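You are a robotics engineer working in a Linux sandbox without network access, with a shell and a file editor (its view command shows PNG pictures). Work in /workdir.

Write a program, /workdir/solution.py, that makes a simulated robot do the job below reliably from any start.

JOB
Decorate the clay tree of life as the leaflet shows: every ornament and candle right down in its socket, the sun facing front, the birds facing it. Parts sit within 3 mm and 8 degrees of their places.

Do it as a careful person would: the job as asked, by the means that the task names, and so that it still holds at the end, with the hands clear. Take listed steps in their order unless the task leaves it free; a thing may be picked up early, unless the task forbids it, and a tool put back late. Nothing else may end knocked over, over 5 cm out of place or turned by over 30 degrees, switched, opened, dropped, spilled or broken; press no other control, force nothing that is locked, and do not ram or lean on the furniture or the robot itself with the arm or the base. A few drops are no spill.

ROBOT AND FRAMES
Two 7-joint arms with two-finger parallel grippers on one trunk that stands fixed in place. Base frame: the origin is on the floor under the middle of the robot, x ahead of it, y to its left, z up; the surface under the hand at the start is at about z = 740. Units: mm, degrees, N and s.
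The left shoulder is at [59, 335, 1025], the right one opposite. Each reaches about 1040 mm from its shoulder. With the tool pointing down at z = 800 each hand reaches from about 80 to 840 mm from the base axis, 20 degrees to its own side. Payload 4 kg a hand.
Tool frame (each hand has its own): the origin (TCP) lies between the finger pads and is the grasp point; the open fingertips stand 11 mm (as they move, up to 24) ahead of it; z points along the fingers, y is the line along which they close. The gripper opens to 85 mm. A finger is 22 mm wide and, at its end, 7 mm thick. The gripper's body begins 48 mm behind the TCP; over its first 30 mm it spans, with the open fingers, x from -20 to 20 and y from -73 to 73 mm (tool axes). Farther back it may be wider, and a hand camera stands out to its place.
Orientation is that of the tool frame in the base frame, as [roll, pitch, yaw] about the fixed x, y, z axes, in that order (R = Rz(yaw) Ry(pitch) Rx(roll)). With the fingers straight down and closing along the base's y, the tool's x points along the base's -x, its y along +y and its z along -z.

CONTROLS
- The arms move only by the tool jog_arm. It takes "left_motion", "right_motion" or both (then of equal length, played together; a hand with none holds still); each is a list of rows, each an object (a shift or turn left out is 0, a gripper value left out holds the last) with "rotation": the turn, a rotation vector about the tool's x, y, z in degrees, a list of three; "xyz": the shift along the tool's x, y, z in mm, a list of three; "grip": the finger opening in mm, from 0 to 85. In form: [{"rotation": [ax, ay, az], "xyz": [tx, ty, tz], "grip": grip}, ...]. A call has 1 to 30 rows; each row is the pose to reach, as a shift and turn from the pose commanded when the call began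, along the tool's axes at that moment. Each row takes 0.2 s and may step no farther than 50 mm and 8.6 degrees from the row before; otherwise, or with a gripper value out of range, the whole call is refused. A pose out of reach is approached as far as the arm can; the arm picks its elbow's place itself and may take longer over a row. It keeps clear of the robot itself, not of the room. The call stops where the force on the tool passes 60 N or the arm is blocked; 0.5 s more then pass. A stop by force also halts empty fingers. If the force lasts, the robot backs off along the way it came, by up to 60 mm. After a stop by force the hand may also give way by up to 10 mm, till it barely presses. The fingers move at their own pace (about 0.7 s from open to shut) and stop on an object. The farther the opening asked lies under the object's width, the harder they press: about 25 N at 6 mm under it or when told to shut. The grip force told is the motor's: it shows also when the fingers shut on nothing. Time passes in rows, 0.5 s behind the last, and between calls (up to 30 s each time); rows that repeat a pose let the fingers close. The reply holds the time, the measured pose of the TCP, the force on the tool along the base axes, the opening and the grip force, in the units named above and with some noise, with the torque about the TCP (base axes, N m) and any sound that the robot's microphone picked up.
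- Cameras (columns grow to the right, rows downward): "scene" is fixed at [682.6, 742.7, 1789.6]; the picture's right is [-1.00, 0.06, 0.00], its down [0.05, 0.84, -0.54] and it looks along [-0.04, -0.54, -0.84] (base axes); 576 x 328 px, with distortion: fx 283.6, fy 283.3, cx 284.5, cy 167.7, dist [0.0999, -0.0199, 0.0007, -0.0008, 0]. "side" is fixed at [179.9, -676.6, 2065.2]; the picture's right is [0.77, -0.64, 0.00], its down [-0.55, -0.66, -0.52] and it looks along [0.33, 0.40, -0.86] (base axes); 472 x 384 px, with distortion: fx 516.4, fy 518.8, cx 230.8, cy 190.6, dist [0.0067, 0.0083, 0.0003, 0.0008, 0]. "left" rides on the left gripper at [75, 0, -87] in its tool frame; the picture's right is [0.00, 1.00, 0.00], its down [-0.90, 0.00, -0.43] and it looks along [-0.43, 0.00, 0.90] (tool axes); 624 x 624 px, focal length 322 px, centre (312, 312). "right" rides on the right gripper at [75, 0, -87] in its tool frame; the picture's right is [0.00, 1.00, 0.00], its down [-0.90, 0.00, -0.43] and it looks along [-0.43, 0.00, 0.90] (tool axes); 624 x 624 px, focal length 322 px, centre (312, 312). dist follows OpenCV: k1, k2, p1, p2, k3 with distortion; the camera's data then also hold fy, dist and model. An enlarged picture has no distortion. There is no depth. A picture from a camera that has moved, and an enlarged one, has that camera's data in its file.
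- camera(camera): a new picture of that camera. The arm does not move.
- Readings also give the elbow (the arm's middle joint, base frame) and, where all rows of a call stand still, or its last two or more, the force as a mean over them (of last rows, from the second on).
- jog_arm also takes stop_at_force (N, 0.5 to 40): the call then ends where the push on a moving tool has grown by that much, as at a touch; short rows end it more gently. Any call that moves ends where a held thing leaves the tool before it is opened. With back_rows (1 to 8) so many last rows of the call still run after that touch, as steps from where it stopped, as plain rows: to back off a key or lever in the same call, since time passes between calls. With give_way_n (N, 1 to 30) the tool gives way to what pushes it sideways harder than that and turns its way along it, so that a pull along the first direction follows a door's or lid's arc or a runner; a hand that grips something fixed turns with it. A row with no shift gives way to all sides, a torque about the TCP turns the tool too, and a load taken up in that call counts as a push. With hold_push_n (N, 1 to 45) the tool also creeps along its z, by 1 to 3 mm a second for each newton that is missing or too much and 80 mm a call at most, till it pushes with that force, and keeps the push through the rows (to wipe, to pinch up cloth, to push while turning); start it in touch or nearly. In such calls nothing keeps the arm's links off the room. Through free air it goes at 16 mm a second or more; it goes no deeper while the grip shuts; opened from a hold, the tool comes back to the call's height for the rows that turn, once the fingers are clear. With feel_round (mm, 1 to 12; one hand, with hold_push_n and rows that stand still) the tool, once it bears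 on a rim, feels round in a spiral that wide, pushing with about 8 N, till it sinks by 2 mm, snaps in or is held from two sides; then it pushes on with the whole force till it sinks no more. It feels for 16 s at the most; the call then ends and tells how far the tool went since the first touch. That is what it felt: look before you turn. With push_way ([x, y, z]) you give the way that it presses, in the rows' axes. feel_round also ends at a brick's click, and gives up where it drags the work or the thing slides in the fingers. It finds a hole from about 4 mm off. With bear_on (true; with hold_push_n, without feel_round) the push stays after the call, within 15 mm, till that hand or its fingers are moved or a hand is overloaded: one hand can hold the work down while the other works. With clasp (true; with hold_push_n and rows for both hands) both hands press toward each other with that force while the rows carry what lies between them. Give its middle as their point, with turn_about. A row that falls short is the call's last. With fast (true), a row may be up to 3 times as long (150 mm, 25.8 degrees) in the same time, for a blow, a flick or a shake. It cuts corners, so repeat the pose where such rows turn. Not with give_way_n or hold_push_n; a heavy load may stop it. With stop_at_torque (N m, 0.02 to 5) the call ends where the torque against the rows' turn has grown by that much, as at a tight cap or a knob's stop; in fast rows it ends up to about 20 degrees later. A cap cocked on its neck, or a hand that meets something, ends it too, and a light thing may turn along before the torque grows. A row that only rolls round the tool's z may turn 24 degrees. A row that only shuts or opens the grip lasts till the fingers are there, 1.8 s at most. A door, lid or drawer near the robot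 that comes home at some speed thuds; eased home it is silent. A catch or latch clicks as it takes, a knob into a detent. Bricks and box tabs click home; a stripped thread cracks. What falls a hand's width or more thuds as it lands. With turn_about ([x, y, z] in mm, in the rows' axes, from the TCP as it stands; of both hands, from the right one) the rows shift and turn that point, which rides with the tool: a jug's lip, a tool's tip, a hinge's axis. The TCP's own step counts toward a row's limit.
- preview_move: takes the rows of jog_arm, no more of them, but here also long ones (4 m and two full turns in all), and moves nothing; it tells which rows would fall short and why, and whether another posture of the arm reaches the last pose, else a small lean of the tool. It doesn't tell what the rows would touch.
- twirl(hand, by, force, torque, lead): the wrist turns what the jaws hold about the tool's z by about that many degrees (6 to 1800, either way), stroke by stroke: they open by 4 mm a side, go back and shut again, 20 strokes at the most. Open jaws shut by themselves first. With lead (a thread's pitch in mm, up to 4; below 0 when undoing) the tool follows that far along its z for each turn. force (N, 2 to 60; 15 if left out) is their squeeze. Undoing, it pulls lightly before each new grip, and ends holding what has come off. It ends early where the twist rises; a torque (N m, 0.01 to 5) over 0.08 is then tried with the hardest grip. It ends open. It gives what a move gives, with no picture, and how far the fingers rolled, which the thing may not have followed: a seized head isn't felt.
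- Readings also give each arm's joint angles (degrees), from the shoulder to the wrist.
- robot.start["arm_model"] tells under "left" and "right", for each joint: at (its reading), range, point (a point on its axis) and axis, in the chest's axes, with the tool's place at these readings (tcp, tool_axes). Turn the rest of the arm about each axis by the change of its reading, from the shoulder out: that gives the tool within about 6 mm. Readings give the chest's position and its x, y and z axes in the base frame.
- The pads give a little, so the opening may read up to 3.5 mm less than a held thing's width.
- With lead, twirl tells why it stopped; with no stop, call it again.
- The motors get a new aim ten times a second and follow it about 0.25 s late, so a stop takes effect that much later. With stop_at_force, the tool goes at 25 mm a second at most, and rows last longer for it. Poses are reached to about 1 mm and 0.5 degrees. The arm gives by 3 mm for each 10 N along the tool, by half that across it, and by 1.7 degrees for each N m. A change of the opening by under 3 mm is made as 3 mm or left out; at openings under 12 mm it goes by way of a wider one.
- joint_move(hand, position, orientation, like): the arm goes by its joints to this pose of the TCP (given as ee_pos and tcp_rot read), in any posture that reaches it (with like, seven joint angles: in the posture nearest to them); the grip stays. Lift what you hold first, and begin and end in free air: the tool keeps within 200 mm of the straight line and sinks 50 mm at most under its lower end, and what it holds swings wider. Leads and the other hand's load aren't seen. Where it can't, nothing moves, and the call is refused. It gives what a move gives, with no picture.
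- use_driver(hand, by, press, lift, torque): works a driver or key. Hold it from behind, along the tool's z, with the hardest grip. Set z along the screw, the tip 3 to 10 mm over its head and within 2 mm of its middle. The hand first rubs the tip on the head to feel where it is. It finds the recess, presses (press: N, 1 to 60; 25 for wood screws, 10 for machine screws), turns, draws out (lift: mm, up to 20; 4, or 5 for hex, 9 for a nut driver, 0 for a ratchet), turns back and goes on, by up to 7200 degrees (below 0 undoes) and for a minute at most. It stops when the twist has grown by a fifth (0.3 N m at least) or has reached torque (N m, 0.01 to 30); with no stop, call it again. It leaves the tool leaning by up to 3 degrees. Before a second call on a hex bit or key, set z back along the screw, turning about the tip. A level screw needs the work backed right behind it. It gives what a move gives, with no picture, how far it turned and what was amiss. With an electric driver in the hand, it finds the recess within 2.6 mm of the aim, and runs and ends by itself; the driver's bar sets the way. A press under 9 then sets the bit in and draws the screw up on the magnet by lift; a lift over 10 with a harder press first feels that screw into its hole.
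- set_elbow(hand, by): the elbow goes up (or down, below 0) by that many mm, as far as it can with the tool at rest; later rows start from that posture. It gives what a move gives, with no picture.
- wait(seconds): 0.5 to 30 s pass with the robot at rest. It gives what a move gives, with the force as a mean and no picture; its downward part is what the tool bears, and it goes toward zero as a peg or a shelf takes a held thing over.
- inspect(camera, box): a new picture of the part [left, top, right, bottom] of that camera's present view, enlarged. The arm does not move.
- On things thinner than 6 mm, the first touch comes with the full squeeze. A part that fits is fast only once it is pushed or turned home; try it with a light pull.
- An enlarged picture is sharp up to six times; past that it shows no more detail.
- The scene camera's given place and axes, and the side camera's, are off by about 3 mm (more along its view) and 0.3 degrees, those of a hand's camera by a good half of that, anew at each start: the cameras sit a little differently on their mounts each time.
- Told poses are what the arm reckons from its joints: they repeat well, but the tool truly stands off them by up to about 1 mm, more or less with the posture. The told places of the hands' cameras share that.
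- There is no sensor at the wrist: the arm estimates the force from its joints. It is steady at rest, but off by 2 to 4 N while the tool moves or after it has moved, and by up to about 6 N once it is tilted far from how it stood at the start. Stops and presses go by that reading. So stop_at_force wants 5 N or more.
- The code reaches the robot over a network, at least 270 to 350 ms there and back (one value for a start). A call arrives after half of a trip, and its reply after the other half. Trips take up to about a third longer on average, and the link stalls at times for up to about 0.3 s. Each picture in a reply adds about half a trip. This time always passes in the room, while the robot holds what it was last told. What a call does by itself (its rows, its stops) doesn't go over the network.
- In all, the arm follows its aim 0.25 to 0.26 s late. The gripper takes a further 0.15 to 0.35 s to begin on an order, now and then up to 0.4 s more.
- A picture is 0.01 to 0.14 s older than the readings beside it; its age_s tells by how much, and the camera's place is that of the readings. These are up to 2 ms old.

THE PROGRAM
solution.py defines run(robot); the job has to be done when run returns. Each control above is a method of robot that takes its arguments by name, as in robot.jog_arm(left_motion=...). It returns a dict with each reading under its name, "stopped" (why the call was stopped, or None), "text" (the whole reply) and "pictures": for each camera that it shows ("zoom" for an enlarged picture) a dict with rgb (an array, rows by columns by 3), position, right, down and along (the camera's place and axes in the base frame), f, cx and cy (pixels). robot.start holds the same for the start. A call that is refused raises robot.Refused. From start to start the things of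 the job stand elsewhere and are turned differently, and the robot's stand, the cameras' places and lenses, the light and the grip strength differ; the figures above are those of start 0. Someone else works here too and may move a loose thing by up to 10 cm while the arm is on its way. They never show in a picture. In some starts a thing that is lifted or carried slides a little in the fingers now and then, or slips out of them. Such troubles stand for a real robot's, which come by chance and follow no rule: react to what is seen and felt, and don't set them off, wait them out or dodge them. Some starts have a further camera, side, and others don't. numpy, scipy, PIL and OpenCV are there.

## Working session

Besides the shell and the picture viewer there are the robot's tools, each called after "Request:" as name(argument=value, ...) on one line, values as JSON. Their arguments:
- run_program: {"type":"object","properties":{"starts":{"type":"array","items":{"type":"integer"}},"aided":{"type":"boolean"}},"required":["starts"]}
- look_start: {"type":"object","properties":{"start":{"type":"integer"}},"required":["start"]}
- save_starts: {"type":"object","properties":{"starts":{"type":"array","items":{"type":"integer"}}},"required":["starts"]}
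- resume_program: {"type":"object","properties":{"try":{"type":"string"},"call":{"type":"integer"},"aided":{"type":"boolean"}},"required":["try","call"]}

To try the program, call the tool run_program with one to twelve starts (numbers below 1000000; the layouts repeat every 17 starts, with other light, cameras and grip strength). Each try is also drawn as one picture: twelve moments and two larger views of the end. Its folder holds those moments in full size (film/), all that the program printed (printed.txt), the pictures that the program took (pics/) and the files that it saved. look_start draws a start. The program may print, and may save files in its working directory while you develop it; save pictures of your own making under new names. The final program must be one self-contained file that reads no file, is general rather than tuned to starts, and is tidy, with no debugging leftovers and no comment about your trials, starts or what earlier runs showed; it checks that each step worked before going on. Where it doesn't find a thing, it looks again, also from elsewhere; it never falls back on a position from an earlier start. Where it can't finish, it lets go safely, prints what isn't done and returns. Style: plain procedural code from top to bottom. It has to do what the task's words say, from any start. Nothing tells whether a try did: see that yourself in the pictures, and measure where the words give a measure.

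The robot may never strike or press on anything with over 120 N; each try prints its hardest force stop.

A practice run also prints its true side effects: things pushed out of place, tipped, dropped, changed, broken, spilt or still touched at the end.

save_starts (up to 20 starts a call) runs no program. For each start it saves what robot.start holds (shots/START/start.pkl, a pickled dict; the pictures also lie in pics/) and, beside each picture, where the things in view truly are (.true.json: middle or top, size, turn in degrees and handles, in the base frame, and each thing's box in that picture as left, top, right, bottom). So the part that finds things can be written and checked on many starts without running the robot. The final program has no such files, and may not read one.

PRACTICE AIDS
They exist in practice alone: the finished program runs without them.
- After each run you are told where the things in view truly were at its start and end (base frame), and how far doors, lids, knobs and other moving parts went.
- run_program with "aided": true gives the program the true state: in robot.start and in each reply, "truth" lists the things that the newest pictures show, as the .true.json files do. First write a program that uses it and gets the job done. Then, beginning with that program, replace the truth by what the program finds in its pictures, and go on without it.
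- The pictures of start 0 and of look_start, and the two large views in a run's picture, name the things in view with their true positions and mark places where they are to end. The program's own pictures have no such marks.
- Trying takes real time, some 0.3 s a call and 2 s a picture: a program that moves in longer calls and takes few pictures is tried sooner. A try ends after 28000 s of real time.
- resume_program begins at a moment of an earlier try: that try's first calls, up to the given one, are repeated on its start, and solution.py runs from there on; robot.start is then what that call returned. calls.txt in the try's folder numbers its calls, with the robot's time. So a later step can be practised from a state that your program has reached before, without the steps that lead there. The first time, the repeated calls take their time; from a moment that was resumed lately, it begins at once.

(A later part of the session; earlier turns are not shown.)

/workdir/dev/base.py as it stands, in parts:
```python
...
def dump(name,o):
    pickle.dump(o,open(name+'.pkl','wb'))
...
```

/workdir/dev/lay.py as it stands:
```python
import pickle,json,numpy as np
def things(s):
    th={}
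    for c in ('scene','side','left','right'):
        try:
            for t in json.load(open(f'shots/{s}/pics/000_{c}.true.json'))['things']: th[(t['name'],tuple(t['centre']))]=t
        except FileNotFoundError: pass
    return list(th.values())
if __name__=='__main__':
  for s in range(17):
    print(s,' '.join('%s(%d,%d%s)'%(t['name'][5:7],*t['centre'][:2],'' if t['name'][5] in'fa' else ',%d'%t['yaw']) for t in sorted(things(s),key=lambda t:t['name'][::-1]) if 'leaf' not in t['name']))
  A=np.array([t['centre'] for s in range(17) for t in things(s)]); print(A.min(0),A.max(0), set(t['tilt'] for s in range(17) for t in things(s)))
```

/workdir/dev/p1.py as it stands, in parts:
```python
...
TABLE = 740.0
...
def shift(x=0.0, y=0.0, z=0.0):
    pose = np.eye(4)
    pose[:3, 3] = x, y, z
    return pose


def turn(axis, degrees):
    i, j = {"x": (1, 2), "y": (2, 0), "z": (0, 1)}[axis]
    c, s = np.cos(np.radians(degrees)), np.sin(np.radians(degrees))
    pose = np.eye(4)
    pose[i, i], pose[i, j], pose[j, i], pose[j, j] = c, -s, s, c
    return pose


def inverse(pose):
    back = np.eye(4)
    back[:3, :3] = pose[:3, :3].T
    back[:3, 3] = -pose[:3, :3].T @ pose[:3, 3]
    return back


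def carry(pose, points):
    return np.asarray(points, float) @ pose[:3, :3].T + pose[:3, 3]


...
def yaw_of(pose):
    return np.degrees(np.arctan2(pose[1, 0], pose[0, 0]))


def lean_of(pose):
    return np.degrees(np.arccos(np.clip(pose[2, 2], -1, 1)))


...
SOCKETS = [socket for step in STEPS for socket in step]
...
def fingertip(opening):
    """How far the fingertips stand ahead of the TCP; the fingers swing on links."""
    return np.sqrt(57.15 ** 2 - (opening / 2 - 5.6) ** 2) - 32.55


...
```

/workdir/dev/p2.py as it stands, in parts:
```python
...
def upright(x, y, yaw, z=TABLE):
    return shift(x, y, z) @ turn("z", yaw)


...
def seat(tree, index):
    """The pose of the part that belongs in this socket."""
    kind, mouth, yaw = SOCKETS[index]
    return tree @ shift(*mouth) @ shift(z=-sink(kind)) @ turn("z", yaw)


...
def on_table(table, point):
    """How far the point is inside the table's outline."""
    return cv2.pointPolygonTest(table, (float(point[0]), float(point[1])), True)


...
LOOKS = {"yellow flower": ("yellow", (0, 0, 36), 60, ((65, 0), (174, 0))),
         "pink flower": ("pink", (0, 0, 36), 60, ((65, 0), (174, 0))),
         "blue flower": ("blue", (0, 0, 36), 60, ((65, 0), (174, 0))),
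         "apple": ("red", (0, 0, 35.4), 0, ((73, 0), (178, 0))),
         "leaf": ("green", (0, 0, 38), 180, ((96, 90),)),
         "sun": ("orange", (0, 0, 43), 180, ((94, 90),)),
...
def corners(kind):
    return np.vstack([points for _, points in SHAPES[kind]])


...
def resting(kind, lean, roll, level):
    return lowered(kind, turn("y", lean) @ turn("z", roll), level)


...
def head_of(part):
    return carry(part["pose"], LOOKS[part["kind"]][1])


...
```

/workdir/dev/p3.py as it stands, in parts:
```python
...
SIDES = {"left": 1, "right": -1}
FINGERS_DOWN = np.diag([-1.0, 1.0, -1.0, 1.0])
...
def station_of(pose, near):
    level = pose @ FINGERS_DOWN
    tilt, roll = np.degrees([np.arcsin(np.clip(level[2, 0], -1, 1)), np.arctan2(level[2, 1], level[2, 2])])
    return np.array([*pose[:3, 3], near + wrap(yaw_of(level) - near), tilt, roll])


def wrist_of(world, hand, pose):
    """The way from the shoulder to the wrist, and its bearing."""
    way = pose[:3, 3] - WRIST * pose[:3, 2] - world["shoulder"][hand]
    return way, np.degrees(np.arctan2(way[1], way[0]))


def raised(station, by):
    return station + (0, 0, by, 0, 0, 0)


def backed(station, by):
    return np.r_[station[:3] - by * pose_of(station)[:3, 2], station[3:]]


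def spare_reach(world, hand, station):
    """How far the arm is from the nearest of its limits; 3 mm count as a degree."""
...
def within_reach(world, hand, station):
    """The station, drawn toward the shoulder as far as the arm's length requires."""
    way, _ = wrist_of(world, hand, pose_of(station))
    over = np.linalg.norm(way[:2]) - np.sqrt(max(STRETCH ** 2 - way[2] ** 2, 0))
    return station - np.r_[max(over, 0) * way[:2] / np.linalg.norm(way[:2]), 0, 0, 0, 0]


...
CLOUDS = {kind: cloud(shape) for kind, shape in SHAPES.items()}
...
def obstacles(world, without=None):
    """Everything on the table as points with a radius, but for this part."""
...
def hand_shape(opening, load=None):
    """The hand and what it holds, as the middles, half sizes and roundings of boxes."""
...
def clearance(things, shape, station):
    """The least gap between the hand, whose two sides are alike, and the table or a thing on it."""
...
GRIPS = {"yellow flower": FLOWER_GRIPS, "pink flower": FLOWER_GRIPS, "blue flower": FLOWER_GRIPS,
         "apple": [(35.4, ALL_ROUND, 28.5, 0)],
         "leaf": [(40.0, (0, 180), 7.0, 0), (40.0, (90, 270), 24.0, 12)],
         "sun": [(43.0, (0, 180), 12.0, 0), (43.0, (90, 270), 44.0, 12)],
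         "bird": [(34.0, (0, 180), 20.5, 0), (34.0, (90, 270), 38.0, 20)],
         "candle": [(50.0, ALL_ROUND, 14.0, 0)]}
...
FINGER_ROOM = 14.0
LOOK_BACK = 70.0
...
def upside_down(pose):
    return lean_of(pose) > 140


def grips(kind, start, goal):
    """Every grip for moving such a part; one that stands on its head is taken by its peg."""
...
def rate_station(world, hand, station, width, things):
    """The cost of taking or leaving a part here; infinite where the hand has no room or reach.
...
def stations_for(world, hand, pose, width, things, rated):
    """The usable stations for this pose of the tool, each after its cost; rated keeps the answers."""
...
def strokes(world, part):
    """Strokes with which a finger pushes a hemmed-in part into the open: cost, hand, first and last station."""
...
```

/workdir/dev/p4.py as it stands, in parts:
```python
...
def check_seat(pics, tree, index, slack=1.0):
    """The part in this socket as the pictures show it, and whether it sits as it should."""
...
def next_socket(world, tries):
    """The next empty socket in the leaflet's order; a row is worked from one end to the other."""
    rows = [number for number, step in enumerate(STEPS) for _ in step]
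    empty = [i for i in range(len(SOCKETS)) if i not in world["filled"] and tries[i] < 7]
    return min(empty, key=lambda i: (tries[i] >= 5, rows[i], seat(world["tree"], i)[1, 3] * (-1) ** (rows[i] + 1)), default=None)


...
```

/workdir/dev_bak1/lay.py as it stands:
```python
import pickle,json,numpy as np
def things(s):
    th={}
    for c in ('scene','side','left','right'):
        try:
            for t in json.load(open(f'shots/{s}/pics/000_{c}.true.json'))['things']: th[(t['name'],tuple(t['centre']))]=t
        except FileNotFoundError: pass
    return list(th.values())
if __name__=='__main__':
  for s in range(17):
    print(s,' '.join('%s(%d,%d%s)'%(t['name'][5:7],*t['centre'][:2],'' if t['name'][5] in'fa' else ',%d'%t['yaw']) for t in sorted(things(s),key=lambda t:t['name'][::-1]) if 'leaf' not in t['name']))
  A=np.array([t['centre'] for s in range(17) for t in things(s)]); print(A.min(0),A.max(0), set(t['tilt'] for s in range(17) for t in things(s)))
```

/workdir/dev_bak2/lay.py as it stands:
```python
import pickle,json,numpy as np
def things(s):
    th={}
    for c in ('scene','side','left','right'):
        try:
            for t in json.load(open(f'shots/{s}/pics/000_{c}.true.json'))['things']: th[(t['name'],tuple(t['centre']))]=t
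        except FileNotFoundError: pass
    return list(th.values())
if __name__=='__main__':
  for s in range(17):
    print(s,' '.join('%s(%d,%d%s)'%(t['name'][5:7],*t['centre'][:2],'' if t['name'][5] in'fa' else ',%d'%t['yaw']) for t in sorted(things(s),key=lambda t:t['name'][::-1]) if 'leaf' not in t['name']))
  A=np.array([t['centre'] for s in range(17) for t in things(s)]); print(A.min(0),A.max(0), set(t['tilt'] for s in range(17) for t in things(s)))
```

Request:
run_program(starts=[4,5,6,9,13], aided=true)

```text
start 4: the program ran to its end; ended at 979 s after 484 calls; force stops 0; side effects: none; picture: runs/016_start4/film.png
truly, at the start (base frame, mm): clay tree middle [637.0, -2.0, 832.0], turned -144.0 degrees; clay apple middle [474.0, 211.0, 764.0], turned -41.0 degrees; clay apple middle [435.0, -314.0, 764.0], turned -131.0 degrees; clay flower middle [827.0, 238.0, 762.0], turned 140.0 degrees; clay flower middle [461.0, -224.0, 762.0], turned -51.0 degrees; clay leaf middle [545.0, 282.0, 776.0], turned -90.0 degrees; clay leaf middle [545.0, -232.0, 776.0], turned -90.0 degrees; clay flower middle [443.0, 279.0, 762.0], turned -51.0 degrees; clay flower middle [768.0, -369.0, 762.0], turned 42.0 degrees; clay flower middle [669.0, 521.0, 762.0], turned -132.0 degrees; clay flower middle [794.0, -227.0, 762.0], turned -6.0 degrees; clay leaf middle [615.0, 350.0, 776.0], turned -90.0 degrees; clay leaf middle [685.0, -232.0, 776.0], turned -90.0 degrees; clay sun middle [685.0, 350.0, 778.0], turned -90.0 degrees; clay bird middle [615.0, 419.0, 773.0], turned -90.0 degrees; clay bird middle [615.0, -299.0, 773.0], turned -90.0 degrees
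truly, at the end (base frame, mm): clay tree middle [637.0, -2.0, 832.0], turned -144.0 degrees; clay apple middle [624.0, 70.0, 818.0], turned -42.0 degrees; clay apple middle [573.0, 32.0, 818.0], turned -123.0 degrees; clay flower middle [674.0, 106.0, 811.0], turned 156.0 degrees; clay flower middle [523.0, -5.0, 811.0], turned -24.0 degrees; clay leaf middle [723.0, 142.0, 814.0], turned -144.0 degrees; clay leaf middle [474.0, -40.0, 814.0], turned 36.0 degrees; clay flower middle [658.0, 27.0, 871.0], turned -25.0 degrees; clay flower middle [604.0, -14.0, 871.0], turned 35.0 degrees; clay flower middle [550.0, -53.0, 861.0], turned -144.0 degrees; clay flower middle [712.0, 66.0, 861.0], turned -24.0 degrees; clay leaf middle [765.0, 105.0, 854.0], turned -144.0 degrees; clay leaf middle [497.0, -92.0, 854.0], turned -144.0 degrees; clay sun middle [663.0, -38.0, 941.0], turned -142.0 degrees; clay bird middle [719.0, 3.0, 921.0], turned -144.0 degrees; clay bird middle [608.0, -79.0, 921.0], turned 36.0 degrees
Every ornament and candle is in its socket.

start 5: the program ran to its end; ended at 1171 s after 599 calls; force stops 0; side effects: none; picture: runs/016_start5/film.png
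truly, at the start (base frame, mm): clay tree middle [635.0, 125.0, 832.0], turned -90.0 degrees; clay apple middle [839.0, 519.0, 764.0], turned 177.0 degrees; clay apple middle [794.0, -74.0, 764.0], turned 144.0 degrees; clay flower middle [498.0, 275.0, 762.0], turned -61.0 degrees; clay flower middle [748.0, -142.0, 762.0], turned -116.0 degrees; clay leaf middle [624.0, 362.0, 776.0], turned -81.0 degrees; clay leaf middle [525.0, -96.0, 776.0], turned -115.0 degrees; clay flower middle [483.0, 165.0, 762.0], turned 119.0 degrees; clay flower middle [765.0, 1.0, 762.0], turned 100.0 degrees; clay flower middle [483.0, 397.0, 762.0], turned -109.0 degrees; clay flower middle [495.0, -284.0, 752.0], turned 127.0 degrees; clay leaf middle [683.0, 440.0, 776.0], turned -81.0 degrees; clay leaf middle [652.0, -155.0, 776.0], turned -115.0 degrees; clay sun middle [752.0, 451.0, 778.0], turned -81.0 degrees; clay bird middle [672.0, 508.0, 773.0], turned -81.0 degrees; clay bird middle [560.0, -186.0, 773.0], turned -115.0 degrees
truly, at the end (base frame, mm): clay tree middle [635.0, 125.0, 832.0], turned -90.0 degrees; clay apple middle [570.0, 157.0, 818.0], turned -167.0 degrees; clay apple middle [756.0, -54.0, 750.0], turned 128.0 degrees; clay flower middle [570.0, 219.0, 811.0], turned -92.0 degrees; clay flower middle [570.0, 31.0, 811.0], turned -90.0 degrees; clay leaf middle [570.0, 279.0, 814.0], turned -90.0 degrees; clay leaf middle [570.0, -29.0, 814.0], turned -91.0 degrees; clay flower middle [625.0, 159.0, 871.0], turned 150.0 degrees; clay flower middle [625.0, 91.0, 871.0], turned 89.0 degrees; clay flower middle [625.0, 225.0, 861.0], turned -90.0 degrees; clay flower middle [625.0, 25.0, 861.0], turned -150.0 degrees; clay leaf middle [625.0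, 291.0, 854.0], turned -91.0 degrees; clay leaf middle [625.0, -41.0, 854.0], turned -89.0 degrees; clay sun middle [680.0, 125.0, 941.0], turned -90.0 degrees; clay bird middle [680.0, 194.0, 921.0], turned -90.0 degrees; clay bird middle [680.0, 56.0, 921.0], turned 90.0 degrees
Not in place: apple

start 6: the program ran to its end; ended at 854 s after 435 calls; force stops 0; side effects: none; picture: runs/016_start6/film.png
truly, at the start (base frame, mm): clay tree middle [688.0, -6.0, 832.0], turned -90.0 degrees; clay apple middle [563.0, 142.0, 764.0], turned 56.0 degrees; clay apple middle [794.0, -243.0, 764.0], turned 55.0 degrees; clay flower middle [836.0, 425.0, 762.0], turned -50.0 degrees; clay flower middle [525.0, -47.0, 762.0], turned -5.0 degrees; clay leaf middle [598.0, 294.0, 776.0], turned -88.0 degrees; clay leaf middle [584.0, -223.0, 776.0], turned -89.0 degrees; clay flower middle [557.0, 451.0, 762.0], turned 75.0 degrees; clay flower middle [503.0, -397.0, 762.0], turned -45.0 degrees; clay flower middle [840.0, 240.0, 762.0], turned -129.0 degrees; clay flower middle [495.0, -152.0, 762.0], turned 4.0 degrees; clay leaf middle [666.0, 364.0, 776.0], turned -88.0 degrees; clay leaf middle [724.0, -222.0, 776.0], turned -89.0 degrees; clay sun middle [736.0, 366.0, 778.0], turned -88.0 degrees; clay bird middle [664.0, 433.0, 773.0], turned -88.0 degrees; clay bird middle [655.0, -290.0, 773.0], turned -89.0 degrees
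truly, at the end (base frame, mm): clay tree middle [688.0, -6.0, 832.0], turned -90.0 degrees; clay apple middle [623.0, 26.0, 818.0], turned 70.0 degrees; clay apple middle [623.0, -39.0, 818.0], turned 46.0 degrees; clay flower middle [622.0, 88.0, 811.0], turned -28.0 degrees; clay flower middle [623.0, -100.0, 811.0], turned -29.0 degrees; clay leaf middle [622.0, 148.0, 814.0], turned -90.0 degrees; clay leaf middle [623.0, -161.0, 814.0], turned -90.0 degrees; clay flower middle [677.0, 28.0, 871.0], turned 91.0 degrees; clay flower middle [678.0, -40.0, 871.0], turned -90.0 degrees; clay flower middle [677.0, 94.0, 861.0], turned -150.0 degrees; clay flower middle [678.0, -106.0, 861.0], turned 29.0 degrees; clay leaf middle [677.0, 160.0, 854.0], turned -90.0 degrees; clay leaf middle [678.0, -172.0, 854.0], turned -90.0 degrees; clay sun middle [733.0, -6.0, 941.0], turned -89.0 degrees; clay bird middle [732.0, 63.0, 921.0], turned -90.0 degrees; clay bird middle [733.0, -75.0, 921.0], turned 90.0 degrees
Every ornament and candle is in its socket.

start 9: the program ran to its end; ended at 892 s after 454 calls; force stops 0; side effects: none; picture: runs/016_start9/film.png
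truly, at the start (base frame, mm): clay tree middle [535.0, 125.0, 832.0], turned -90.0 degrees; clay apple middle [501.0, 458.0, 764.0], turned -87.0 degrees; clay apple middle [362.0, -162.0, 764.0], turned -135.0 degrees; clay flower middle [693.0, 176.0, 762.0], turned -23.0 degrees; clay flower middle [392.0, 120.0, 762.0], turned -6.0 degrees; clay leaf middle [522.0, 396.0, 776.0], turned -99.0 degrees; clay leaf middle [482.0, -195.0, 776.0], turned -53.0 degrees; clay flower middle [358.0, 291.0, 762.0], turned 144.0 degrees; clay flower middle [643.0, -288.0, 752.0], turned -179.0 degrees; clay flower middle [345.0, 207.0, 762.0], turned 109.0 degrees; clay flower middle [374.0, -35.0, 762.0], turned -172.0 degrees; clay leaf middle [603.0, 452.0, 776.0], turned -99.0 degrees; clay leaf middle [594.0, -111.0, 776.0], turned -53.0 degrees; clay sun middle [672.0, 441.0, 778.0], turned -99.0 degrees; clay bird middle [614.0, 520.0, 773.0], turned -99.0 degrees; clay bird middle [578.0, -206.0, 773.0], turned -53.0 degrees
truly, at the end (base frame, mm): clay tree middle [535.0, 125.0, 832.0], turned -90.0 degrees; clay apple middle [470.0, 157.0, 818.0], turned -119.0 degrees; clay apple middle [470.0, 93.0, 818.0], turned -140.0 degrees; clay flower middle [470.0, 219.0, 811.0], turned -30.0 degrees; clay flower middle [470.0, 31.0, 811.0], turned -30.0 degrees; clay leaf middle [470.0, 279.0, 814.0], turned -91.0 degrees; clay leaf middle [470.0, -29.0, 814.0], turned -91.0 degrees; clay flower middle [525.0, 91.0, 871.0], turned 151.0 degrees; clay flower middle [525.0, 159.0, 871.0], turned -29.0 degrees; clay flower middle [525.0, 225.0, 861.0], turned 151.0 degrees; clay flower middle [525.0, 25.0, 861.0], turned -150.0 degrees; clay leaf middle [525.0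, 291.0, 854.0], turned -91.0 degrees; clay leaf middle [525.0, -41.0, 854.0], turned -90.0 degrees; clay sun middle [580.0, 125.0, 941.0], turned -91.0 degrees; clay bird middle [580.0, 194.0, 921.0], turned -90.0 degrees; clay bird middle [580.0, 56.0, 921.0], turned 90.0 degrees
Every ornament and candle is in its socket.

start 13: the program ran to its end; ended at 1219 s after 608 calls; force stops 0; side effects: none; picture: runs/016_start13/film.png
truly, at the start (base frame, mm): clay tree middle [617.0, 128.0, 832.0], turned -78.0 degrees; clay apple middle [831.0, 388.0, 764.0], turned -76.0 degrees; clay apple middle [418.0, -165.0, 764.0], turned -170.0 degrees; clay flower middle [393.0, 216.0, 762.0], turned -92.0 degrees; clay flower middle [578.0, -119.0, 768.0], turned -92.0 degrees; clay leaf middle [483.0, 363.0, 776.0], turned -91.0 degrees; clay leaf middle [508.0, -117.0, 776.0], turned -92.0 degrees; clay flower middle [523.0, 575.0, 762.0], turned 146.0 degrees; clay flower middle [596.0, -339.0, 762.0], turned 113.0 degrees; clay flower middle [410.0, 452.0, 762.0], turned -119.0 degrees; clay flower middle [717.0, -170.0, 762.0], turned -171.0 degrees; clay leaf middle [554.0, 430.0, 776.0], turned -91.0 degrees; clay leaf middle [648.0, -122.0, 776.0], turned -92.0 degrees; clay sun middle [624.0, 429.0, 778.0], turned -91.0 degrees; clay bird middle [555.0, 499.0, 773.0], turned -91.0 degrees; clay bird middle [576.0, -186.0, 773.0], turned -92.0 degrees
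truly, at the end (base frame, mm): clay tree middle [617.0, 128.0, 832.0], turned -78.0 degrees; clay apple middle [547.0, 146.0, 818.0], turned -52.0 degrees; clay apple middle [560.0, 83.0, 818.0], turned -174.0 degrees; clay flower middle [534.0, 207.0, 811.0], turned 42.0 degrees; clay flower middle [572.0, 23.0, 811.0], turned -77.0 degrees; clay leaf middle [522.0, 265.0, 814.0], turned -78.0 degrees; clay leaf middle [585.0, -36.0, 814.0], turned -78.0 degrees; clay flower middle [600.0, 159.0, 871.0], turned 161.0 degrees; clay flower middle [614.0, 93.0, 871.0], turned 101.0 degrees; clay flower middle [587.0, 224.0, 861.0], turned -137.0 degrees; clay flower middle [627.0, 28.0, 861.0], turned 163.0 degrees; clay leaf middle [573.0, 288.0, 854.0], turned -78.0 degrees; clay leaf middle [641.0, -36.0, 854.0], turned -79.0 degrees; clay sun middle [661.0, 137.0, 941.0], turned -78.0 degrees; clay bird middle [647.0, 205.0, 921.0], turned -78.0 degrees; clay bird middle [675.0, 70.0, 921.0], turned 102.0 degrees
Every ornament and candle is in its socket.
```

```bash
cd /workdir && cat > dev/lg.sh <<'EOF'
# terse log: only the unusual events
for d in /workdir/runs/$1*; do echo "== $(basename $d)"; grep -E '> take|> survey|!!|False|None|Trace|Error|File|stop|sound|short|cpu|> nudge|> rearr|look_at_socket ->' $d/log.txt | grep -v "glide.*True\|survey -> None\|fill -> False\|set_in_hole -> None\|nudge -> None\|rearrange -> None\|check_seat.*1.80\|take -> False" | sed -E 's/ +/ /g; s/pick\[.*\] to/to/; s/\(pic[^)]*\)//; s/T\([^)]*\) ([0-9]+) ->/\1/; s/F \[[^]]*\]//; s/stopped in row/stop/; s/\((left|right) hand\)//; s/: the force on the tool changed.*//; s/hand would fall short: row [0-9, ]*//; s/\(1 is at the shoulder\)//' | cut -c1-${2:-125} | awk '/> take/{t=$0;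 if ($0 ~ /rack|table/) {print; t=""}; next} /> survey/{if(s++)printf "[survey]\n"; next} /!! preview/{if(p++>0)next} !/!! preview/{p=0} {if(t!=""&&$0!~/cpu/){print t; t=""} print}'; done
EOF
sh dev/lg.sh 016 140
```

```text
== 016_start13
[survey]
 > take way(right yellow flower w36 c4.0 to socket2)
 > rearrange right [339.6 113.0 819.3 -117.5 -42.6 0.4]
 glide right [339.6 113.0 819.3 -117.5 -42.6 0.4] 50.50 -> False [73.3 2.8 19.9 109.2 -15.2 26.6 19.8]
[survey]
 > take way(left yellow flower w36 c4.4 to socket2)
 check_seat  2 (yellow flower T(533.7 207.0 789.8 y-72.9 l0.6) sunk1 sc0.86, False)
[survey]
 check_seat  2 (yellow flower T(534.2 207.2 789.5 y-72.7 l1.0) sunk1 sc0.88, False)
 look_at_socket -> (yellow flower T(534.2 207.2 789.5 y-72.7 l1.0) sunk1 sc0.88, False)
 > take way(right bird w20 c27.1 to rackT(483.1 363.2 746.0 y-90.0 l0.0))
 #479 t982 jog 14 [484.2 349.3 809.3]  w 20.8 gf 22.5 stop 14 
 #491 t1005 jog 14 [509.5 -137.5 810.4]  w 20.8 gf 22.5 stop 13 
[survey]
[survey]
cpu 138
== 016_start4
[survey]
 > take way(right pink flower w36 c37.8 to rackT(544.8 -299.0 746.0 y-60.0 l0.0))
 look_in_hand pic70 True -> False pink flower held T(31.3 -0.3 33.5 y-147.0 l121.4)
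[survey]
cpu 97
== 016_start5
[survey]
 > take way(right apple w28 c0.1 to socket1)
 > nudge apple T(777.1 -64.0 742.8 y153.3 l72.8) sunk0 sc0.87
[survey]
 > nudge apple T(777.0 -64.0 742.9 y153.1 l72.9) sunk0 sc0.86
[survey]
 > nudge apple T(777.0 -64.3 743.0 y151.9 l73.0) sunk0 sc0.87
[survey]
 > nudge apple T(777.3 -64.0 742.9 y153.1 l73.0) sunk0 sc0.85
[survey]
 > take way(right bird w20 c26.5 to rackT(468.1 -217.8 745.9 y60.0 l0.0))
 > take way(right candle w14 c0.1 to socket16)
 > nudge apple T(777.5 -64.0 742.1 y153.0 l73.0) sunk0 sc0.87
[survey]
 > nudge apple T(777.0 -64.0 742.9 y153.2 l72.5) sunk0 sc0.79
[survey]
cpu 162
== 016_start6
 > take way(right bird w20 c29.0 to rackT(584.6 -290.7 746.1 y-90.0 l0.0))
[survey]
 > take way(right candle w14 c0.1 to socket16)
 look_at_socket -> (sun T(732.9 -5.5 908.5 y-89.2 l0.1) sunk1 sc0.90, True)
cpu 63
== 016_start9
 > take way(right blue flower w36 c8.1 to socket7)
 > nudge blue flower T(654.8 -268.2 740.7 y-118.4 l64.2) sunk0 sc0.77
[survey]
 look_at_socket -> (apple T(469.9 92.3 792.4 y-87.9 l1.0) sunk1 sc0.91, True)
 look_at_socket -> (yellow flower T(470.0 30.5 788.8 y-90.3 l0.6) sunk1 sc0.89, True)
 look_at_socket -> (leaf T(469.4 -29.8 783.8 y-91.0 l0.6) sunk1 sc0.91, True)
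[survey]
cpu 104
```

```bash
cd /workdir && ls runs/016_start5/world*.pkl | sort -V | tr '\n' ' '; grep -A12 "take  way(right apple" runs/016_start5/log.txt | cut -c1-200 | head -8; cat > dev/t13.py <<'EOF'
from lib import *
import collections
w=pickle.load(open(sys.argv[1],'rb')); w.update(failed=[],load=None); kind=sys.argv[2]
p=[p for p in w['parts'] if p['kind']==kind and lean_of(p['pose'])>20][0]; print(head_of(p),p['pose'][:3,2],'leaflet',w['leaflet'][:2,3],yaw_of(w['leaflet']), 'on table',on_table(w['table'],head_of(p)))
things=obstacles(w,p); R=[]
for hand in SIDES:
  for h in grips(kind,p['pose'],p['pose']):
    pose=p['pose']@h['grip']; b=wrist_of(w,hand,pose)[1]
    for tw in (150,205):
        s=station_of(pose,b+SIDES[hand]*tw)
        if abs(s[5])>26 or abs(s[4])>72: continue
        vis=[s,raised(s,30),backed(s,25),within_reach(w,hand,backed(s,LOOK_BACK))]
        R.append((min(clearance(things,hand_shape(h['width']+14),v) for v in vis),min(spare_reach(w,hand,v) for v in vis[:3]),hand,s.round()))
R=[r for r in R if r[1]>-15]
for r in sorted(R,key=lambda r:-r[0])[:8]: print('%.1f %.1f'%r[:2],*r[2:])
print(len(strokes(w,p)))
EOF
python3 dev/t13.py $(ls runs/016_start5/world*.pkl | sort -V | tail -1) apple; python3 dev/t13.py $(ls runs/016_start5/world*.pkl | sort -V | head -2 | tail -1) apple
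```

```text
runs/016_start5/world8.pkl runs/016_start5/world32.pkl runs/016_start5/world40.pkl runs/016_start5/world48.pkl runs/016_start5/world56.pkl runs/016_start5/world64.pkl runs/016_start5/world141.pkl runs/016_start5/world149.pkl  > take  way(right apple w28 c0.1 pick[791.7 -78.2 788.4 -302.6 21.8 0.0] to socket1)
  glide  left [410.0 470.0 1070.0 33.0 10.0 0.0] None -> True [-33.8 2.9 -13.9 100.3 3.0 67.3 165.9]
   glide  right [777.6 -100.2 853.3 -302.6 21.8 0.0] 42.50 -> True [17.1 60.9 16.7 46.4 -34.7 61.9 -119.8]
  glide  right [777.6 -100.2 853.3 -302.6 21.8 0.0] 42.50 -> True [17.1 60.9 16.7 46.4 -34.7 61.9 -119.8]
  look_at_part  right apple T(794.4 -73.9 740.0 y-2.6 l0.2) sunk0 sc0.78 -> apple T(795.8 -72.6 739.2 y-3.4 l0.4) sunk0 sc0.94
    #102 t197 jog 13 [793.5 -76.6 787.6] F [-1.1 0.4 -1.0] w 42.8 gf 0.1 
    #103 t199 jog 1 [793.4 -76.7 787.7] F [-1.0 0.5 -0.9] w 19.6 gf 0.1 
    #104 t200 jog 1 [793.4 -76.7 787.7] F [-1.0 0.5 -0.9] w 42.8 gf 0.0 
[746.85 -48.82 753.72] [-0.85  0.44  0.3 ] leaflet [ 872. -237.] -1.5000000000000002 on table 263.7165093474312
2.3 13.8 right [ 747.  -57.  772. -209.   13.  -20.]
2.3 13.8 right [ 747.  -57.  772. -209.   13.  -20.]
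2.1 71.1 right [ 743.  -54.  772. -214.   -1.  -19.]
2.1 71.1 right [ 743.  -54.  772. -214.   -1.  -19.]
2.0 13.8 right [747. -57. 772. -29. -13.  20.]
2.0 13.8 right [747. -57. 772. -29. -13.  20.]
-1.4 70.1 right [ 744.  -52.  767. -214.   -1.  -19.]
-1.4 70.1 right [ 744.  -52.  767. -214.   -1.  -19.]
0
[746.97 -48.71 753.29] [-0.85  0.43  0.3 ] leaflet [ 874. -237.] -1.0 on table 264.09837709270636
2.0 13.8 right [747. -56. 771. -29. -13.  20.]
2.0 13.8 right [747. -56. 771. -29. -13.  20.]
2.0 13.8 right [ 747.  -56.  771. -209.   13.  -20.]
2.0 13.8 right [ 747.  -56.  771. -209.   13.  -20.]
1.5 71.5 right [ 743.  -54.  772. -214.   -2.  -19.]
1.5 71.5 right [ 743.  -54.  772. -214.   -2.  -19.]
-1.9 70.5 right [ 744.  -52.  766. -214.   -2.  -19.]
-1.9 70.5 right [ 744.  -52.  766. -214.   -2.  -19.]
0
```

View /workdir/runs/016_start5/film.png

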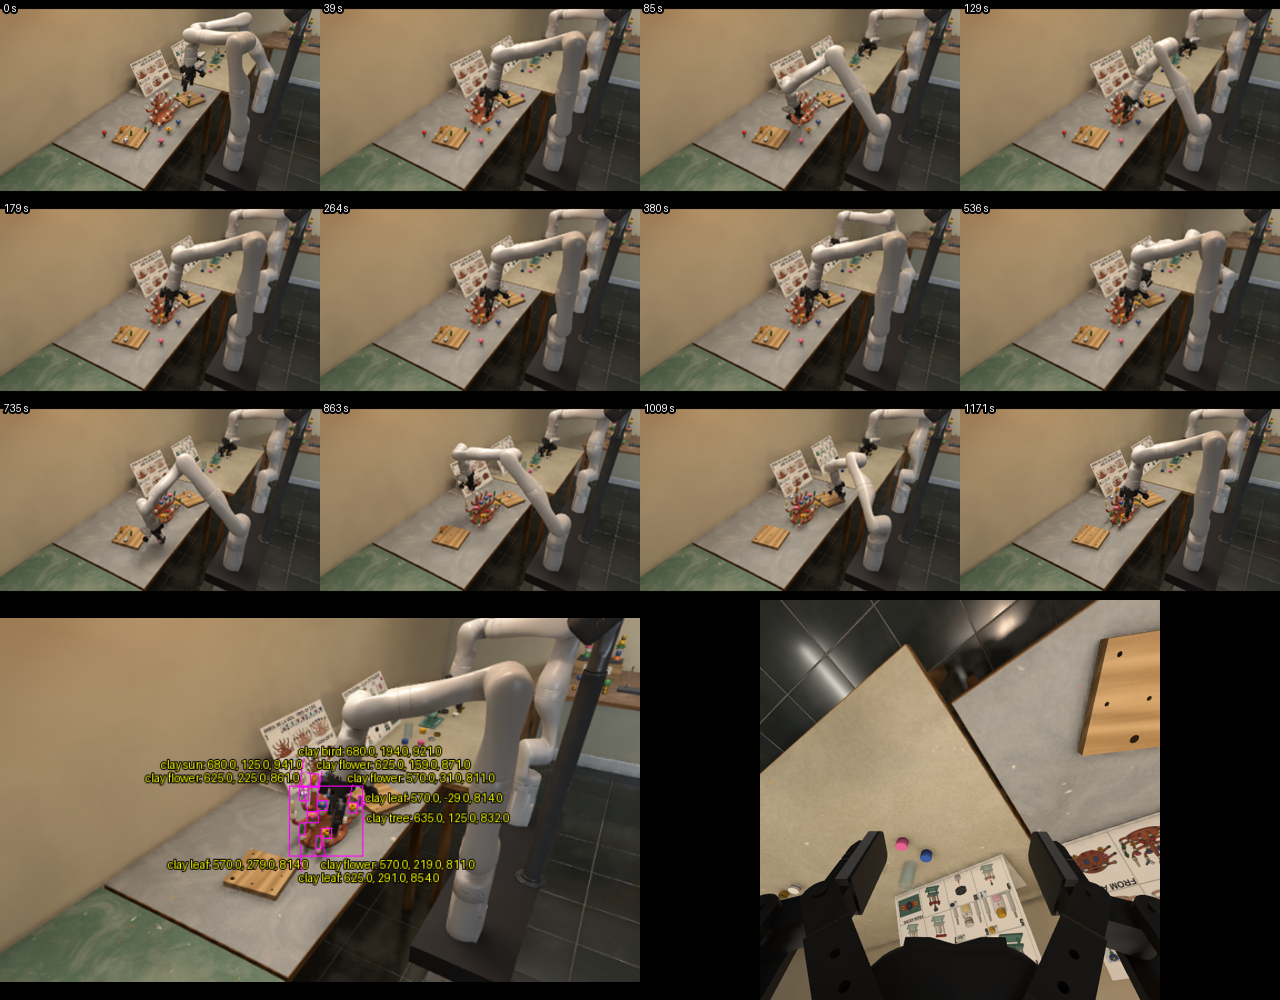

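```bash
cd /workdir && cat > dev/mc.py <<'EOF'
# displaced parts: build cases
from lib import *
rng=np.random.default_rng(1); cases=[]
for f in sorted(glob.glob('runs/01[34]_*/world8.pkl')):
    if '013_start5' in f: continue
    w=pickle.load(open(f,'rb')); w.update(failed=[],load=None); tries=[0]*17
    if len(w['parts'])<17: continue
    while (i:=next_socket(w,tries)) is not None:
        kind=SOCKETS[i][0]; ps=[p for p in w['parts'] if p['kind']==kind]
        p=min(ps,key=lambda p:np.linalg.norm(head_of(p)-seat(w['tree'],i)[:3,3]))
        rest=[q for q in w['parts'] if q is not p]
        if not p['sunk']:
            th=obstacles(w,p); n=0
            for _ in range(200):
                a,r=rng.uniform(0,2*np.pi),rng.uniform(45,100); lean=[0,LOOKS[kind][3][0][0],180][n%3]
                P=upright(*(head_of(p)[:2]+r*np.array([np.cos(a),np.sin(a)])),rng.uniform(0,360),0)@resting(kind,lean,rng.uniform(0,60)*(kind!='apple'),TABLE)
                c=carry(P,CLOUDS[kind][:,:3]); near=th[np.linalg.norm(th[:,:2]-P[:2,3],axis=1)<90]
                if on_table(w['table'],P[:2,3])<40 or len(near) and (np.linalg.norm(near[:,None,:2]-c[:,:2],axis=2)-near[:,3:]).min()<4: continue
                q=dict(kind=kind,pose=P,sunk=False,score=1); cases.append((f[5:15],i,dict(w,parts=rest+[q],filled=set(w['filled'])))); n+=1
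                if n==6: break
        w['parts']=rest; w['filled']=w['filled']|{i}
pickle.dump(cases,open('dev/cases.pkl','wb')); print(len(cases))
EOF
python3 dev/mc.py; cat > dev/mc2.py <<'EOF'
from lib import *
cases=pickle.load(open('dev/cases.pkl','rb')); bad=[]; t0=time.time()
def can(w,p,G):
    th=obstacles(w,p); rated={}
    return any(stations_for(w,hand,p['pose']@h['grip'],h['width'],th,rated) for h in G for hand in SIDES)
n=[0,0,0]
for k,(f,i,w) in enumerate(cases):
    p=w['parts'][-1]
    if not (can(w,p,grips(p['kind'],p['pose'],np.eye(4))) or can(w,p,grips(p['kind'],p['pose'],turn('y',90)))): bad.append(k); n[int(lean_of(p['pose'])>30)+int(lean_of(p['pose'])>140)]+=1
print(len(bad),len(cases),n,time.time()-t0); pickle.dump(bad,open('dev/bad.pkl','wb'))
print(sum(bool(strokes(cases[k][2],cases[k][2]['parts'][-1])) for k in bad),'with strokes')
EOF
python3 dev/mc2.py
```

```text
474
17 474 [3, 12, 2] 17.37059473991394
3 with strokes
```

```bash
cd /workdir && cat > dev/mc3.py <<'EOF'
from lib import *
cases=pickle.load(open('dev/cases.pkl','rb')); bad=pickle.load(open('dev/bad.pkl','rb'))
extra=[]
for f,kind in (('runs/016_start5/world32.pkl','apple'),('runs/014_start9/world8.pkl','blue flower')):
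    w=pickle.load(open(f,'rb')); w.update(failed=[],load=None); p=[p for p in w['parts'] if p['kind']==kind and lean_of(p['pose'])>20][0]
    w['parts']=[q for q in w['parts'] if q is not p]+[p]; extra.append((f[5:15],0,w))
def G(kind,start,skews,less=0):
    holds,tilts,bites=GRIPS[kind],range(-105,106,15),(10,4.5)
    if upside_down(start): holds,tilts,bites=[(5.0,range(0,360,20),6.0,0)],range(135,226,15),(4.5,)
    return [(shift(z=h)@turn('z',hd)@turn('y',-t)@FINGERS_DOWN@turn('z',s)@shift(z=b-fingertip(wd)),wd-less) for h,hds,wd,_ in holds for hd in hds for t in tilts for b in bites for s in skews]
def count(w,p,g):
    th=obstacles(w,p); rated={}
    return sum(len(stations_for(w,hand,p['pose']@T,wd,th,rated)) for T,wd in g for hand in SIDES)
def strokes2(world,part):
    things, head, found = obstacles(world, part), head_of(part), []
    top = carry(part["pose"], corners(part["kind"]))[:, 2].max()
    for angle in range(0,360,30):
        along = turn("z", angle)[:3, 0]
        for hand, side, level, tilt in product(SIDES, range(0,360,45), (TABLE + 8, top - 8),(0,25,45)):
            pose = upright(*(head - 46 * along)[:2], angle + side, level+4*(tilt>0)) @ turn('y',-tilt) @ FINGERS_DOWN @ shift(z=-fingertip(FINGER_ROOM))
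            for cost, first in stations_for(world, hand, pose, 0, things, {}):
                last = first + np.r_[50 * along, 0, 0, 0]
                if rate_station(world, hand, last, 0, things) < np.inf and clearance(obstacles(world),hand_shape(14),first)>2: found.append(angle)
    return sorted(set(found))
for f,i,w in [cases[k] for k in bad]+extra:
    p=w['parts'][-1]; t0=time.time(); sk=(-20,20)+((-45,45) if p['kind']=='apple' else ())
    print(f,p['kind'][:5],round(lean_of(p['pose'])),head_of(p)[:2].round(),'tree',carry(inverse(w['tree']),head_of(p))[:2].round(),'fine',count(w,p,G(p['kind'],p['pose'],(0,))),'skew',count(w,p,G(p['kind'],p['pose'],sk)),'narrow',count(w,p,G(p['kind'],p['pose'],(0,)+sk,5)),strokes2(w,p),round(time.time()-t0))
EOF
python3 dev/mc3.py
```

```text
013_start0 apple 73 [542. 451.] tree [-318.  179.] fine 0 skew 13 narrow 28 [0, 30, 60, 90, 120, 240, 270, 300, 330] 4
013_start3 apple 73 [553. 283.] tree [  26. -396.] fine 0 skew 9 narrow 9 [0, 30, 60, 90, 270, 300, 330] 4
013_start7 yello 65 [ 839. -133.] tree [ 71. 234.] fine 0 skew 4 narrow 4 [240] 1
013_start7 apple 73 [730. 318.] tree [-372.   93.] fine 0 skew 0 narrow 0 [90, 120, 150, 180, 210, 240, 270, 300, 330] 3
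013_start7 apple 73 [ 771. -486.] tree [428. 191.] fine 0 skew 14 narrow 10 [0, 30, 90, 120, 150, 180, 210, 240, 270] 2
014_start1 pink  65 [540. 231.] tree [119.  86.] fine 0 skew 0 narrow 0 [30, 60, 90, 120, 210, 240, 270, 300] 3
014_start5 apple 0 [800. -24.] tree [149. 165.] fine 0 skew 14 narrow 14 [60, 90, 120, 180, 210, 270] 4
014_start5 apple 0 [812. -11.] tree [136. 178.] fine 0 skew 18 narrow 22 [60, 90, 120, 240] 4
014_start5 apple 73 [782. 527.] tree [-402.  148.] fine 0 skew 0 narrow 0 [150] 2
014_start5 blue  65 [717.   8.] tree [117.  83.] fine 0 skew 0 narrow 0 [] 3
014_start5 blue  180 [741.  74.] tree [ 51. 106.] fine 0 skew 0 narrow 0 [] 2
014_start5 blue  65 [733.  46.] tree [79. 99.] fine 0 skew 0 narrow 0 [] 2
014_start5 blue  180 [733.  43.] tree [82. 98.] fine 0 skew 0 narrow 0 [] 2
014_start6 apple 0 [646. 169.] tree [-175.  -41.] fine 0 skew 0 narrow 0 [0, 330] 6
014_start6 yello 65 [880. 390.] tree [-396.  194.] fine 0 skew 7 narrow 7 [0, 30, 60, 90, 120, 150, 180, 210, 240, 270, 300, 330] 1
014_start8 apple 73 [ 495. -167.] tree [191. -42.] fine 0 skew 13 narrow 16 [0, 30, 60, 90, 120, 150, 180, 330] 4
014_start8 blue  65 [572. 193.] tree [-167.   38.] fine 0 skew 0 narrow 0 [150, 180, 240, 270] 2
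016_start5 apple 73 [747. -49.] tree [174. 112.] fine 1 skew 6 narrow 7 [0, 30, 60, 90, 120, 150, 210] 3
014_start9 blue  64 [ 639. -296.] tree [420. 105.] fine 0 skew 4 narrow 0 [0, 30, 60, 90, 120, 150, 180, 210, 240, 270, 300, 330] 3
```

```bash
cd /workdir && grep -A42 "take way(right bird w20 c27\|take  way(right bird w20 c27" runs/016_start13/log.txt | grep -v "glide" | sed -E 's/ +/ /g; s/: the force.*//' | cut -c1-150; grep -A60 "take  way(right pink flower w36 c37" runs/016_start4/log.txt | grep -v "glide\|fit att" | sed -E 's/ +/ /g; s/: the force.*//' | cut -c1-150 | head -34
```

```text
 > take way(right bird w20 c27.1 pick[575.1 -197.8 796.8 -271.8 32.1 -0.0] to rackT(483.1 363.2 746.0 y-90.0 l0.0))
 look_at_part right bird T(575.4 -187.2 746.0 y-91.8 l0.1) sunk1 sc0.73 -> bird T(577.4 -191.6 745.8 y-92.0 l0.2) sunk1 sc0.64
 #469 t961 jog 12 [576.6 -201.3 796.6] F [-0.5 -0.6 -0.3] w 34.9 gf 0.1 
 #470 t963 jog 1 [576.7 -201.5 796.7] F [-0.4 -0.7 -0.2] w 20.8 gf 22.4 
 take -> True
 > set_in_hole rackT(483.1 363.2 746.0 y-90.0 l0.0) [483.1 353.5 796.9 -270.2 32.1 0.1]
 fit attempt d [-0.0 -2.4 -0.5] rot [-7.9 0.0 -0.1] sup 0.85
 look_in_hand pic115 -> True bird held T(21.2 -0.0 47.5 y-0.2 l140.0)
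 fit look_at_holder d [1.2 -3.0 -0.1] rot [0.0 0.0 -0.0] sup 1.00
 look_at_holder (pic115) T(483.1 363.2 762.0 y0.0 l0.0) rackT(483.1 363.2 746.0 y-90.0 l0.0) -> T(484.3 360.1 761.8 y-0.0 l0.0)
 fit attempt d [-0.0 0.3 -0.3] rot [-0.8 0.1 -0.3] sup 0.76
 fit attempt d [-0.0 0.5 -0.5] rot [-1.2 0.2 -0.3] sup 0.77
 fit attempt d [-0.0 0.5 3.5] rot [-1.2 0.0 -0.1] sup 0.75
 fit attempt d [0.3 2.8 -2.0] rot [1.1 -1.4 -1.3] sup 0.20
 fit attempt d [-0.0 -6.6 -1.1] rot [-13.0 0.1 -0.2] sup 0.77
 fit attempt d [0.0 -4.9 3.2] rot [-6.5 0.0 -0.2] sup 0.61
 fit attempt d [-0.2 -2.3 2.4] rot [0.7 0.7 1.8] sup 0.18
 fit attempt d [-0.0 7.6 -1.3] rot [10.8 0.1 -0.4] sup 0.75
 fit attempt d [-0.0 7.6 2.7] rot [10.8 0.0 -0.1] sup 0.76
 fit attempt d [0.2 0.0 3.2] rot [4.2 -1.2 -0.5] sup 0.38
 fit attempt d [-0.0 -14.0 -3.5] rot [-25.9 0.2 -0.2] sup 0.77
 fit attempt d [-0.0 -11.1 1.3] rot [-16.9 -0.0 0.6] sup 0.57
 fit attempt d [0.1 7.3 -5.8] rot [-1.2 1.7 0.8] sup 0.18
 fit attempt d [0.0 6.6 -1.7] rot [-4.8 -0.1 0.2] sup 0.48
 fit attempt d [-0.0 14.9 0.2] rot [23.7 0.0 -0.2] sup 0.76
 fit attempt d [0.2 -5.9 4.8] rot [10.7 -0.3 -0.4] sup 0.43
 look_in_hand pic116 -> True bird held T(21.1 0.0 47.9 y0.2 l139.2)
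 fit look_at_holder d [0.0 2.1 -2.4] rot [0.0 -0.0 0.0] sup 1.00
 look_at_holder (pic115, pic116) T(484.3 360.1 761.8 y-0.0 l0.0) rackT(483.1 363.2 746.0 y-90.0 l0.0) -> T(484.3 362.2 759.5 y0.0 l0.1)
 #479 t982 jog 14 [484.2 349.3 809.3] F [-1.3 -0.7 -1.6] w 20.8 gf 22.5 stopped in row 14 (right hand)
 fit attempt d [0.1 -1.0 -0.2] rot [-2.9 -0.3 0.7] sup 0.61
 fit attempt d [0.0 -0.9 -0.3] rot [-3.3 -0.1 0.5] sup 0.60
 fit attempt d [-0.0 -0.9 3.7] rot [-3.4 -0.0 0.3] sup 0.62
 fit attempt d [0.0 -19.8 4.4] rot [-15.8 0.4 0.3] sup 0.24
 fit attempt d [0.1 -8.0 -1.1] rot [-15.2 -0.3 0.6] sup 0.60
 fit attempt d [-0.1 -4.4 3.6] rot [-3.7 -0.2 2.3] sup 0.34
 fit attempt d [2.0 -15.8 -2.1] rot [-21.8 -0.9 2.1] sup 0.10
 fit attempt d [0.0 6.2 -1.0] rot [8.6 -0.1 0.6] sup 0.62
 fit attempt d [-0.0 6.1 2.9] rot [8.5 0.0 0.4] sup 0.62
 > take way(right pink flower w36 c37.8 pick[827.7 -298.8 771.2 -57.8 -5.2 18.4] to rackT(544.8 -299.0 746.0 y-60.0 l0.0))
 look_at_part right pink flower T(818.0 -263.6 742.6 y-67.7 l64.9) sunk0 sc0.90 -> pink flower T(818.1 -264.3 742.1 y-65.9 l64.6) sunk0 sc0.87
 #293 t608 jog 13 [828.6 -299.0 770.1] F [-1.2 -2.1 0.7] w 50.8 gf 0.0 
 #294 t610 jog 1 [828.6 -299.1 770.3] F [-1.1 -2.1 0.8] w 36.3 gf 18.8 
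 take -> True
 > set_in_hole rackT(544.8 -299.0 746.0 y-60.0 l0.0) [536.8 -292.3 790.8 -40.3 58.1 0.2]
 look_in_hand pic68 -> True pink flower held T(31.4 -0.4 33.4 y-145.6 l122.0)
 fit look_at_holder d [-0.8 0.2 0.1] rot [0.0 0.0 0.0] sup 1.00
 look_at_holder (pic68) T(544.8 -299.0 762.0 y0.0 l0.0) rackT(544.8 -299.0 746.0 y-60.0 l0.0) -> T(544.0 -298.8 762.1 y0.0 l0.0)
 look_in_hand pic69 -> True pink flower held T(31.3 -0.3 33.5 y-147.0 l121.4)
 fit look_at_holder d [0.3 -0.3 -0.3] rot [-0.0 -0.0 0.0] sup 1.00
 look_at_holder (pic68, pic69) T(544.0 -298.8 762.1 y0.0 l0.0) rackT(544.8 -299.0 746.0 y-60.0 l0.0) -> T(544.3 -299.2 761.9 y0.0 l0.0)
 #302 t627 jog 14 [535.9 -292.2 800.1] F [-0.1 -1.9 0.1] w 36.3 gf 18.7 
 #303 t629 jog 7 [535.6 -292.1 790.1] F [0.1 -2.2 -0.2] w 36.3 gf 18.9 
 look_in_hand pic70 True -> False pink flower held T(31.3 -0.3 33.5 y-147.0 l121.4)
 #305 t632 jog 1 [535.6 -292.1 790.1] F [0.0 -2.1 -0.4] w 50.8 gf 0.0 
 set_in_hole -> T(544.3 -299.2 761.9 y0.0 l0.0)
 > take way(left pink flower w36 c0.5 pick[542.4 -294.7 796.2 300.0 22.0 0.0] to socket8)
 look_at_part left pink flower T(544.8 -299.0 746.0 y-60.0 l0.0) sunk1 sc1.00 -> pink flower T(544.3 -298.6 746.3 y-48.7 l0.1) sunk1 sc0.86
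 #316 t658 jog 13 [541.1 -294.4 796.0] F [-0.1 -2.9 1.1] w 50.8 gf 0.1 
 #317 t661 jog 1 [541.1 -294.5 796.5] F [0.4 -2.8 -0.9] w 36.3 gf 19.0 
 take -> True
 > set_in_hole socket8 [710.8 71.5 889.5 276.2 22.0 0.2]
 look_in_hand pic72 -> True pink flower held T(11.6 -2.1 46.1 y-177.6 l160.3)
 fit look_at_holder d [0.9 0.9 -0.3] rot [0.1 -0.1 -0.2] sup 0.85
 look_at_holder (pic72) T(636.6 -0.8 740.3 y-143.7 l0.1) socket8 -> T(637.5 0.1 740.0 y-143.9 l0.2)
 look_in_hand pic73 -> True pink flower held T(12.0 -2.1 45.5 y-177.2 l160.2)
 fit look_at_holder d [0.0 0.1 0.1] rot [0.1 -0.0 0.0] sup 0.85
 look_at_holder (pic72, pic73) T(637.5 0.1 740.0 y-143.9 l0.2) socket8 -> T(637.5 0.2 740.2 y-143.8 l0.2)
 #326 t680 jog 14 [711.0 69.6 896.6] F [2.3 -3.4 0.9] w 36.0 gf 18.3 
 #327 t682 jog 7 [711.1 69.5 886.6] F [-1.3 -1.3 -1.5] w 36.0 gf 18.0 
 look_in_hand pic74 True -> True pink flower held T(12.2 -2.1 45.4 y-177.0 l160.1)
```

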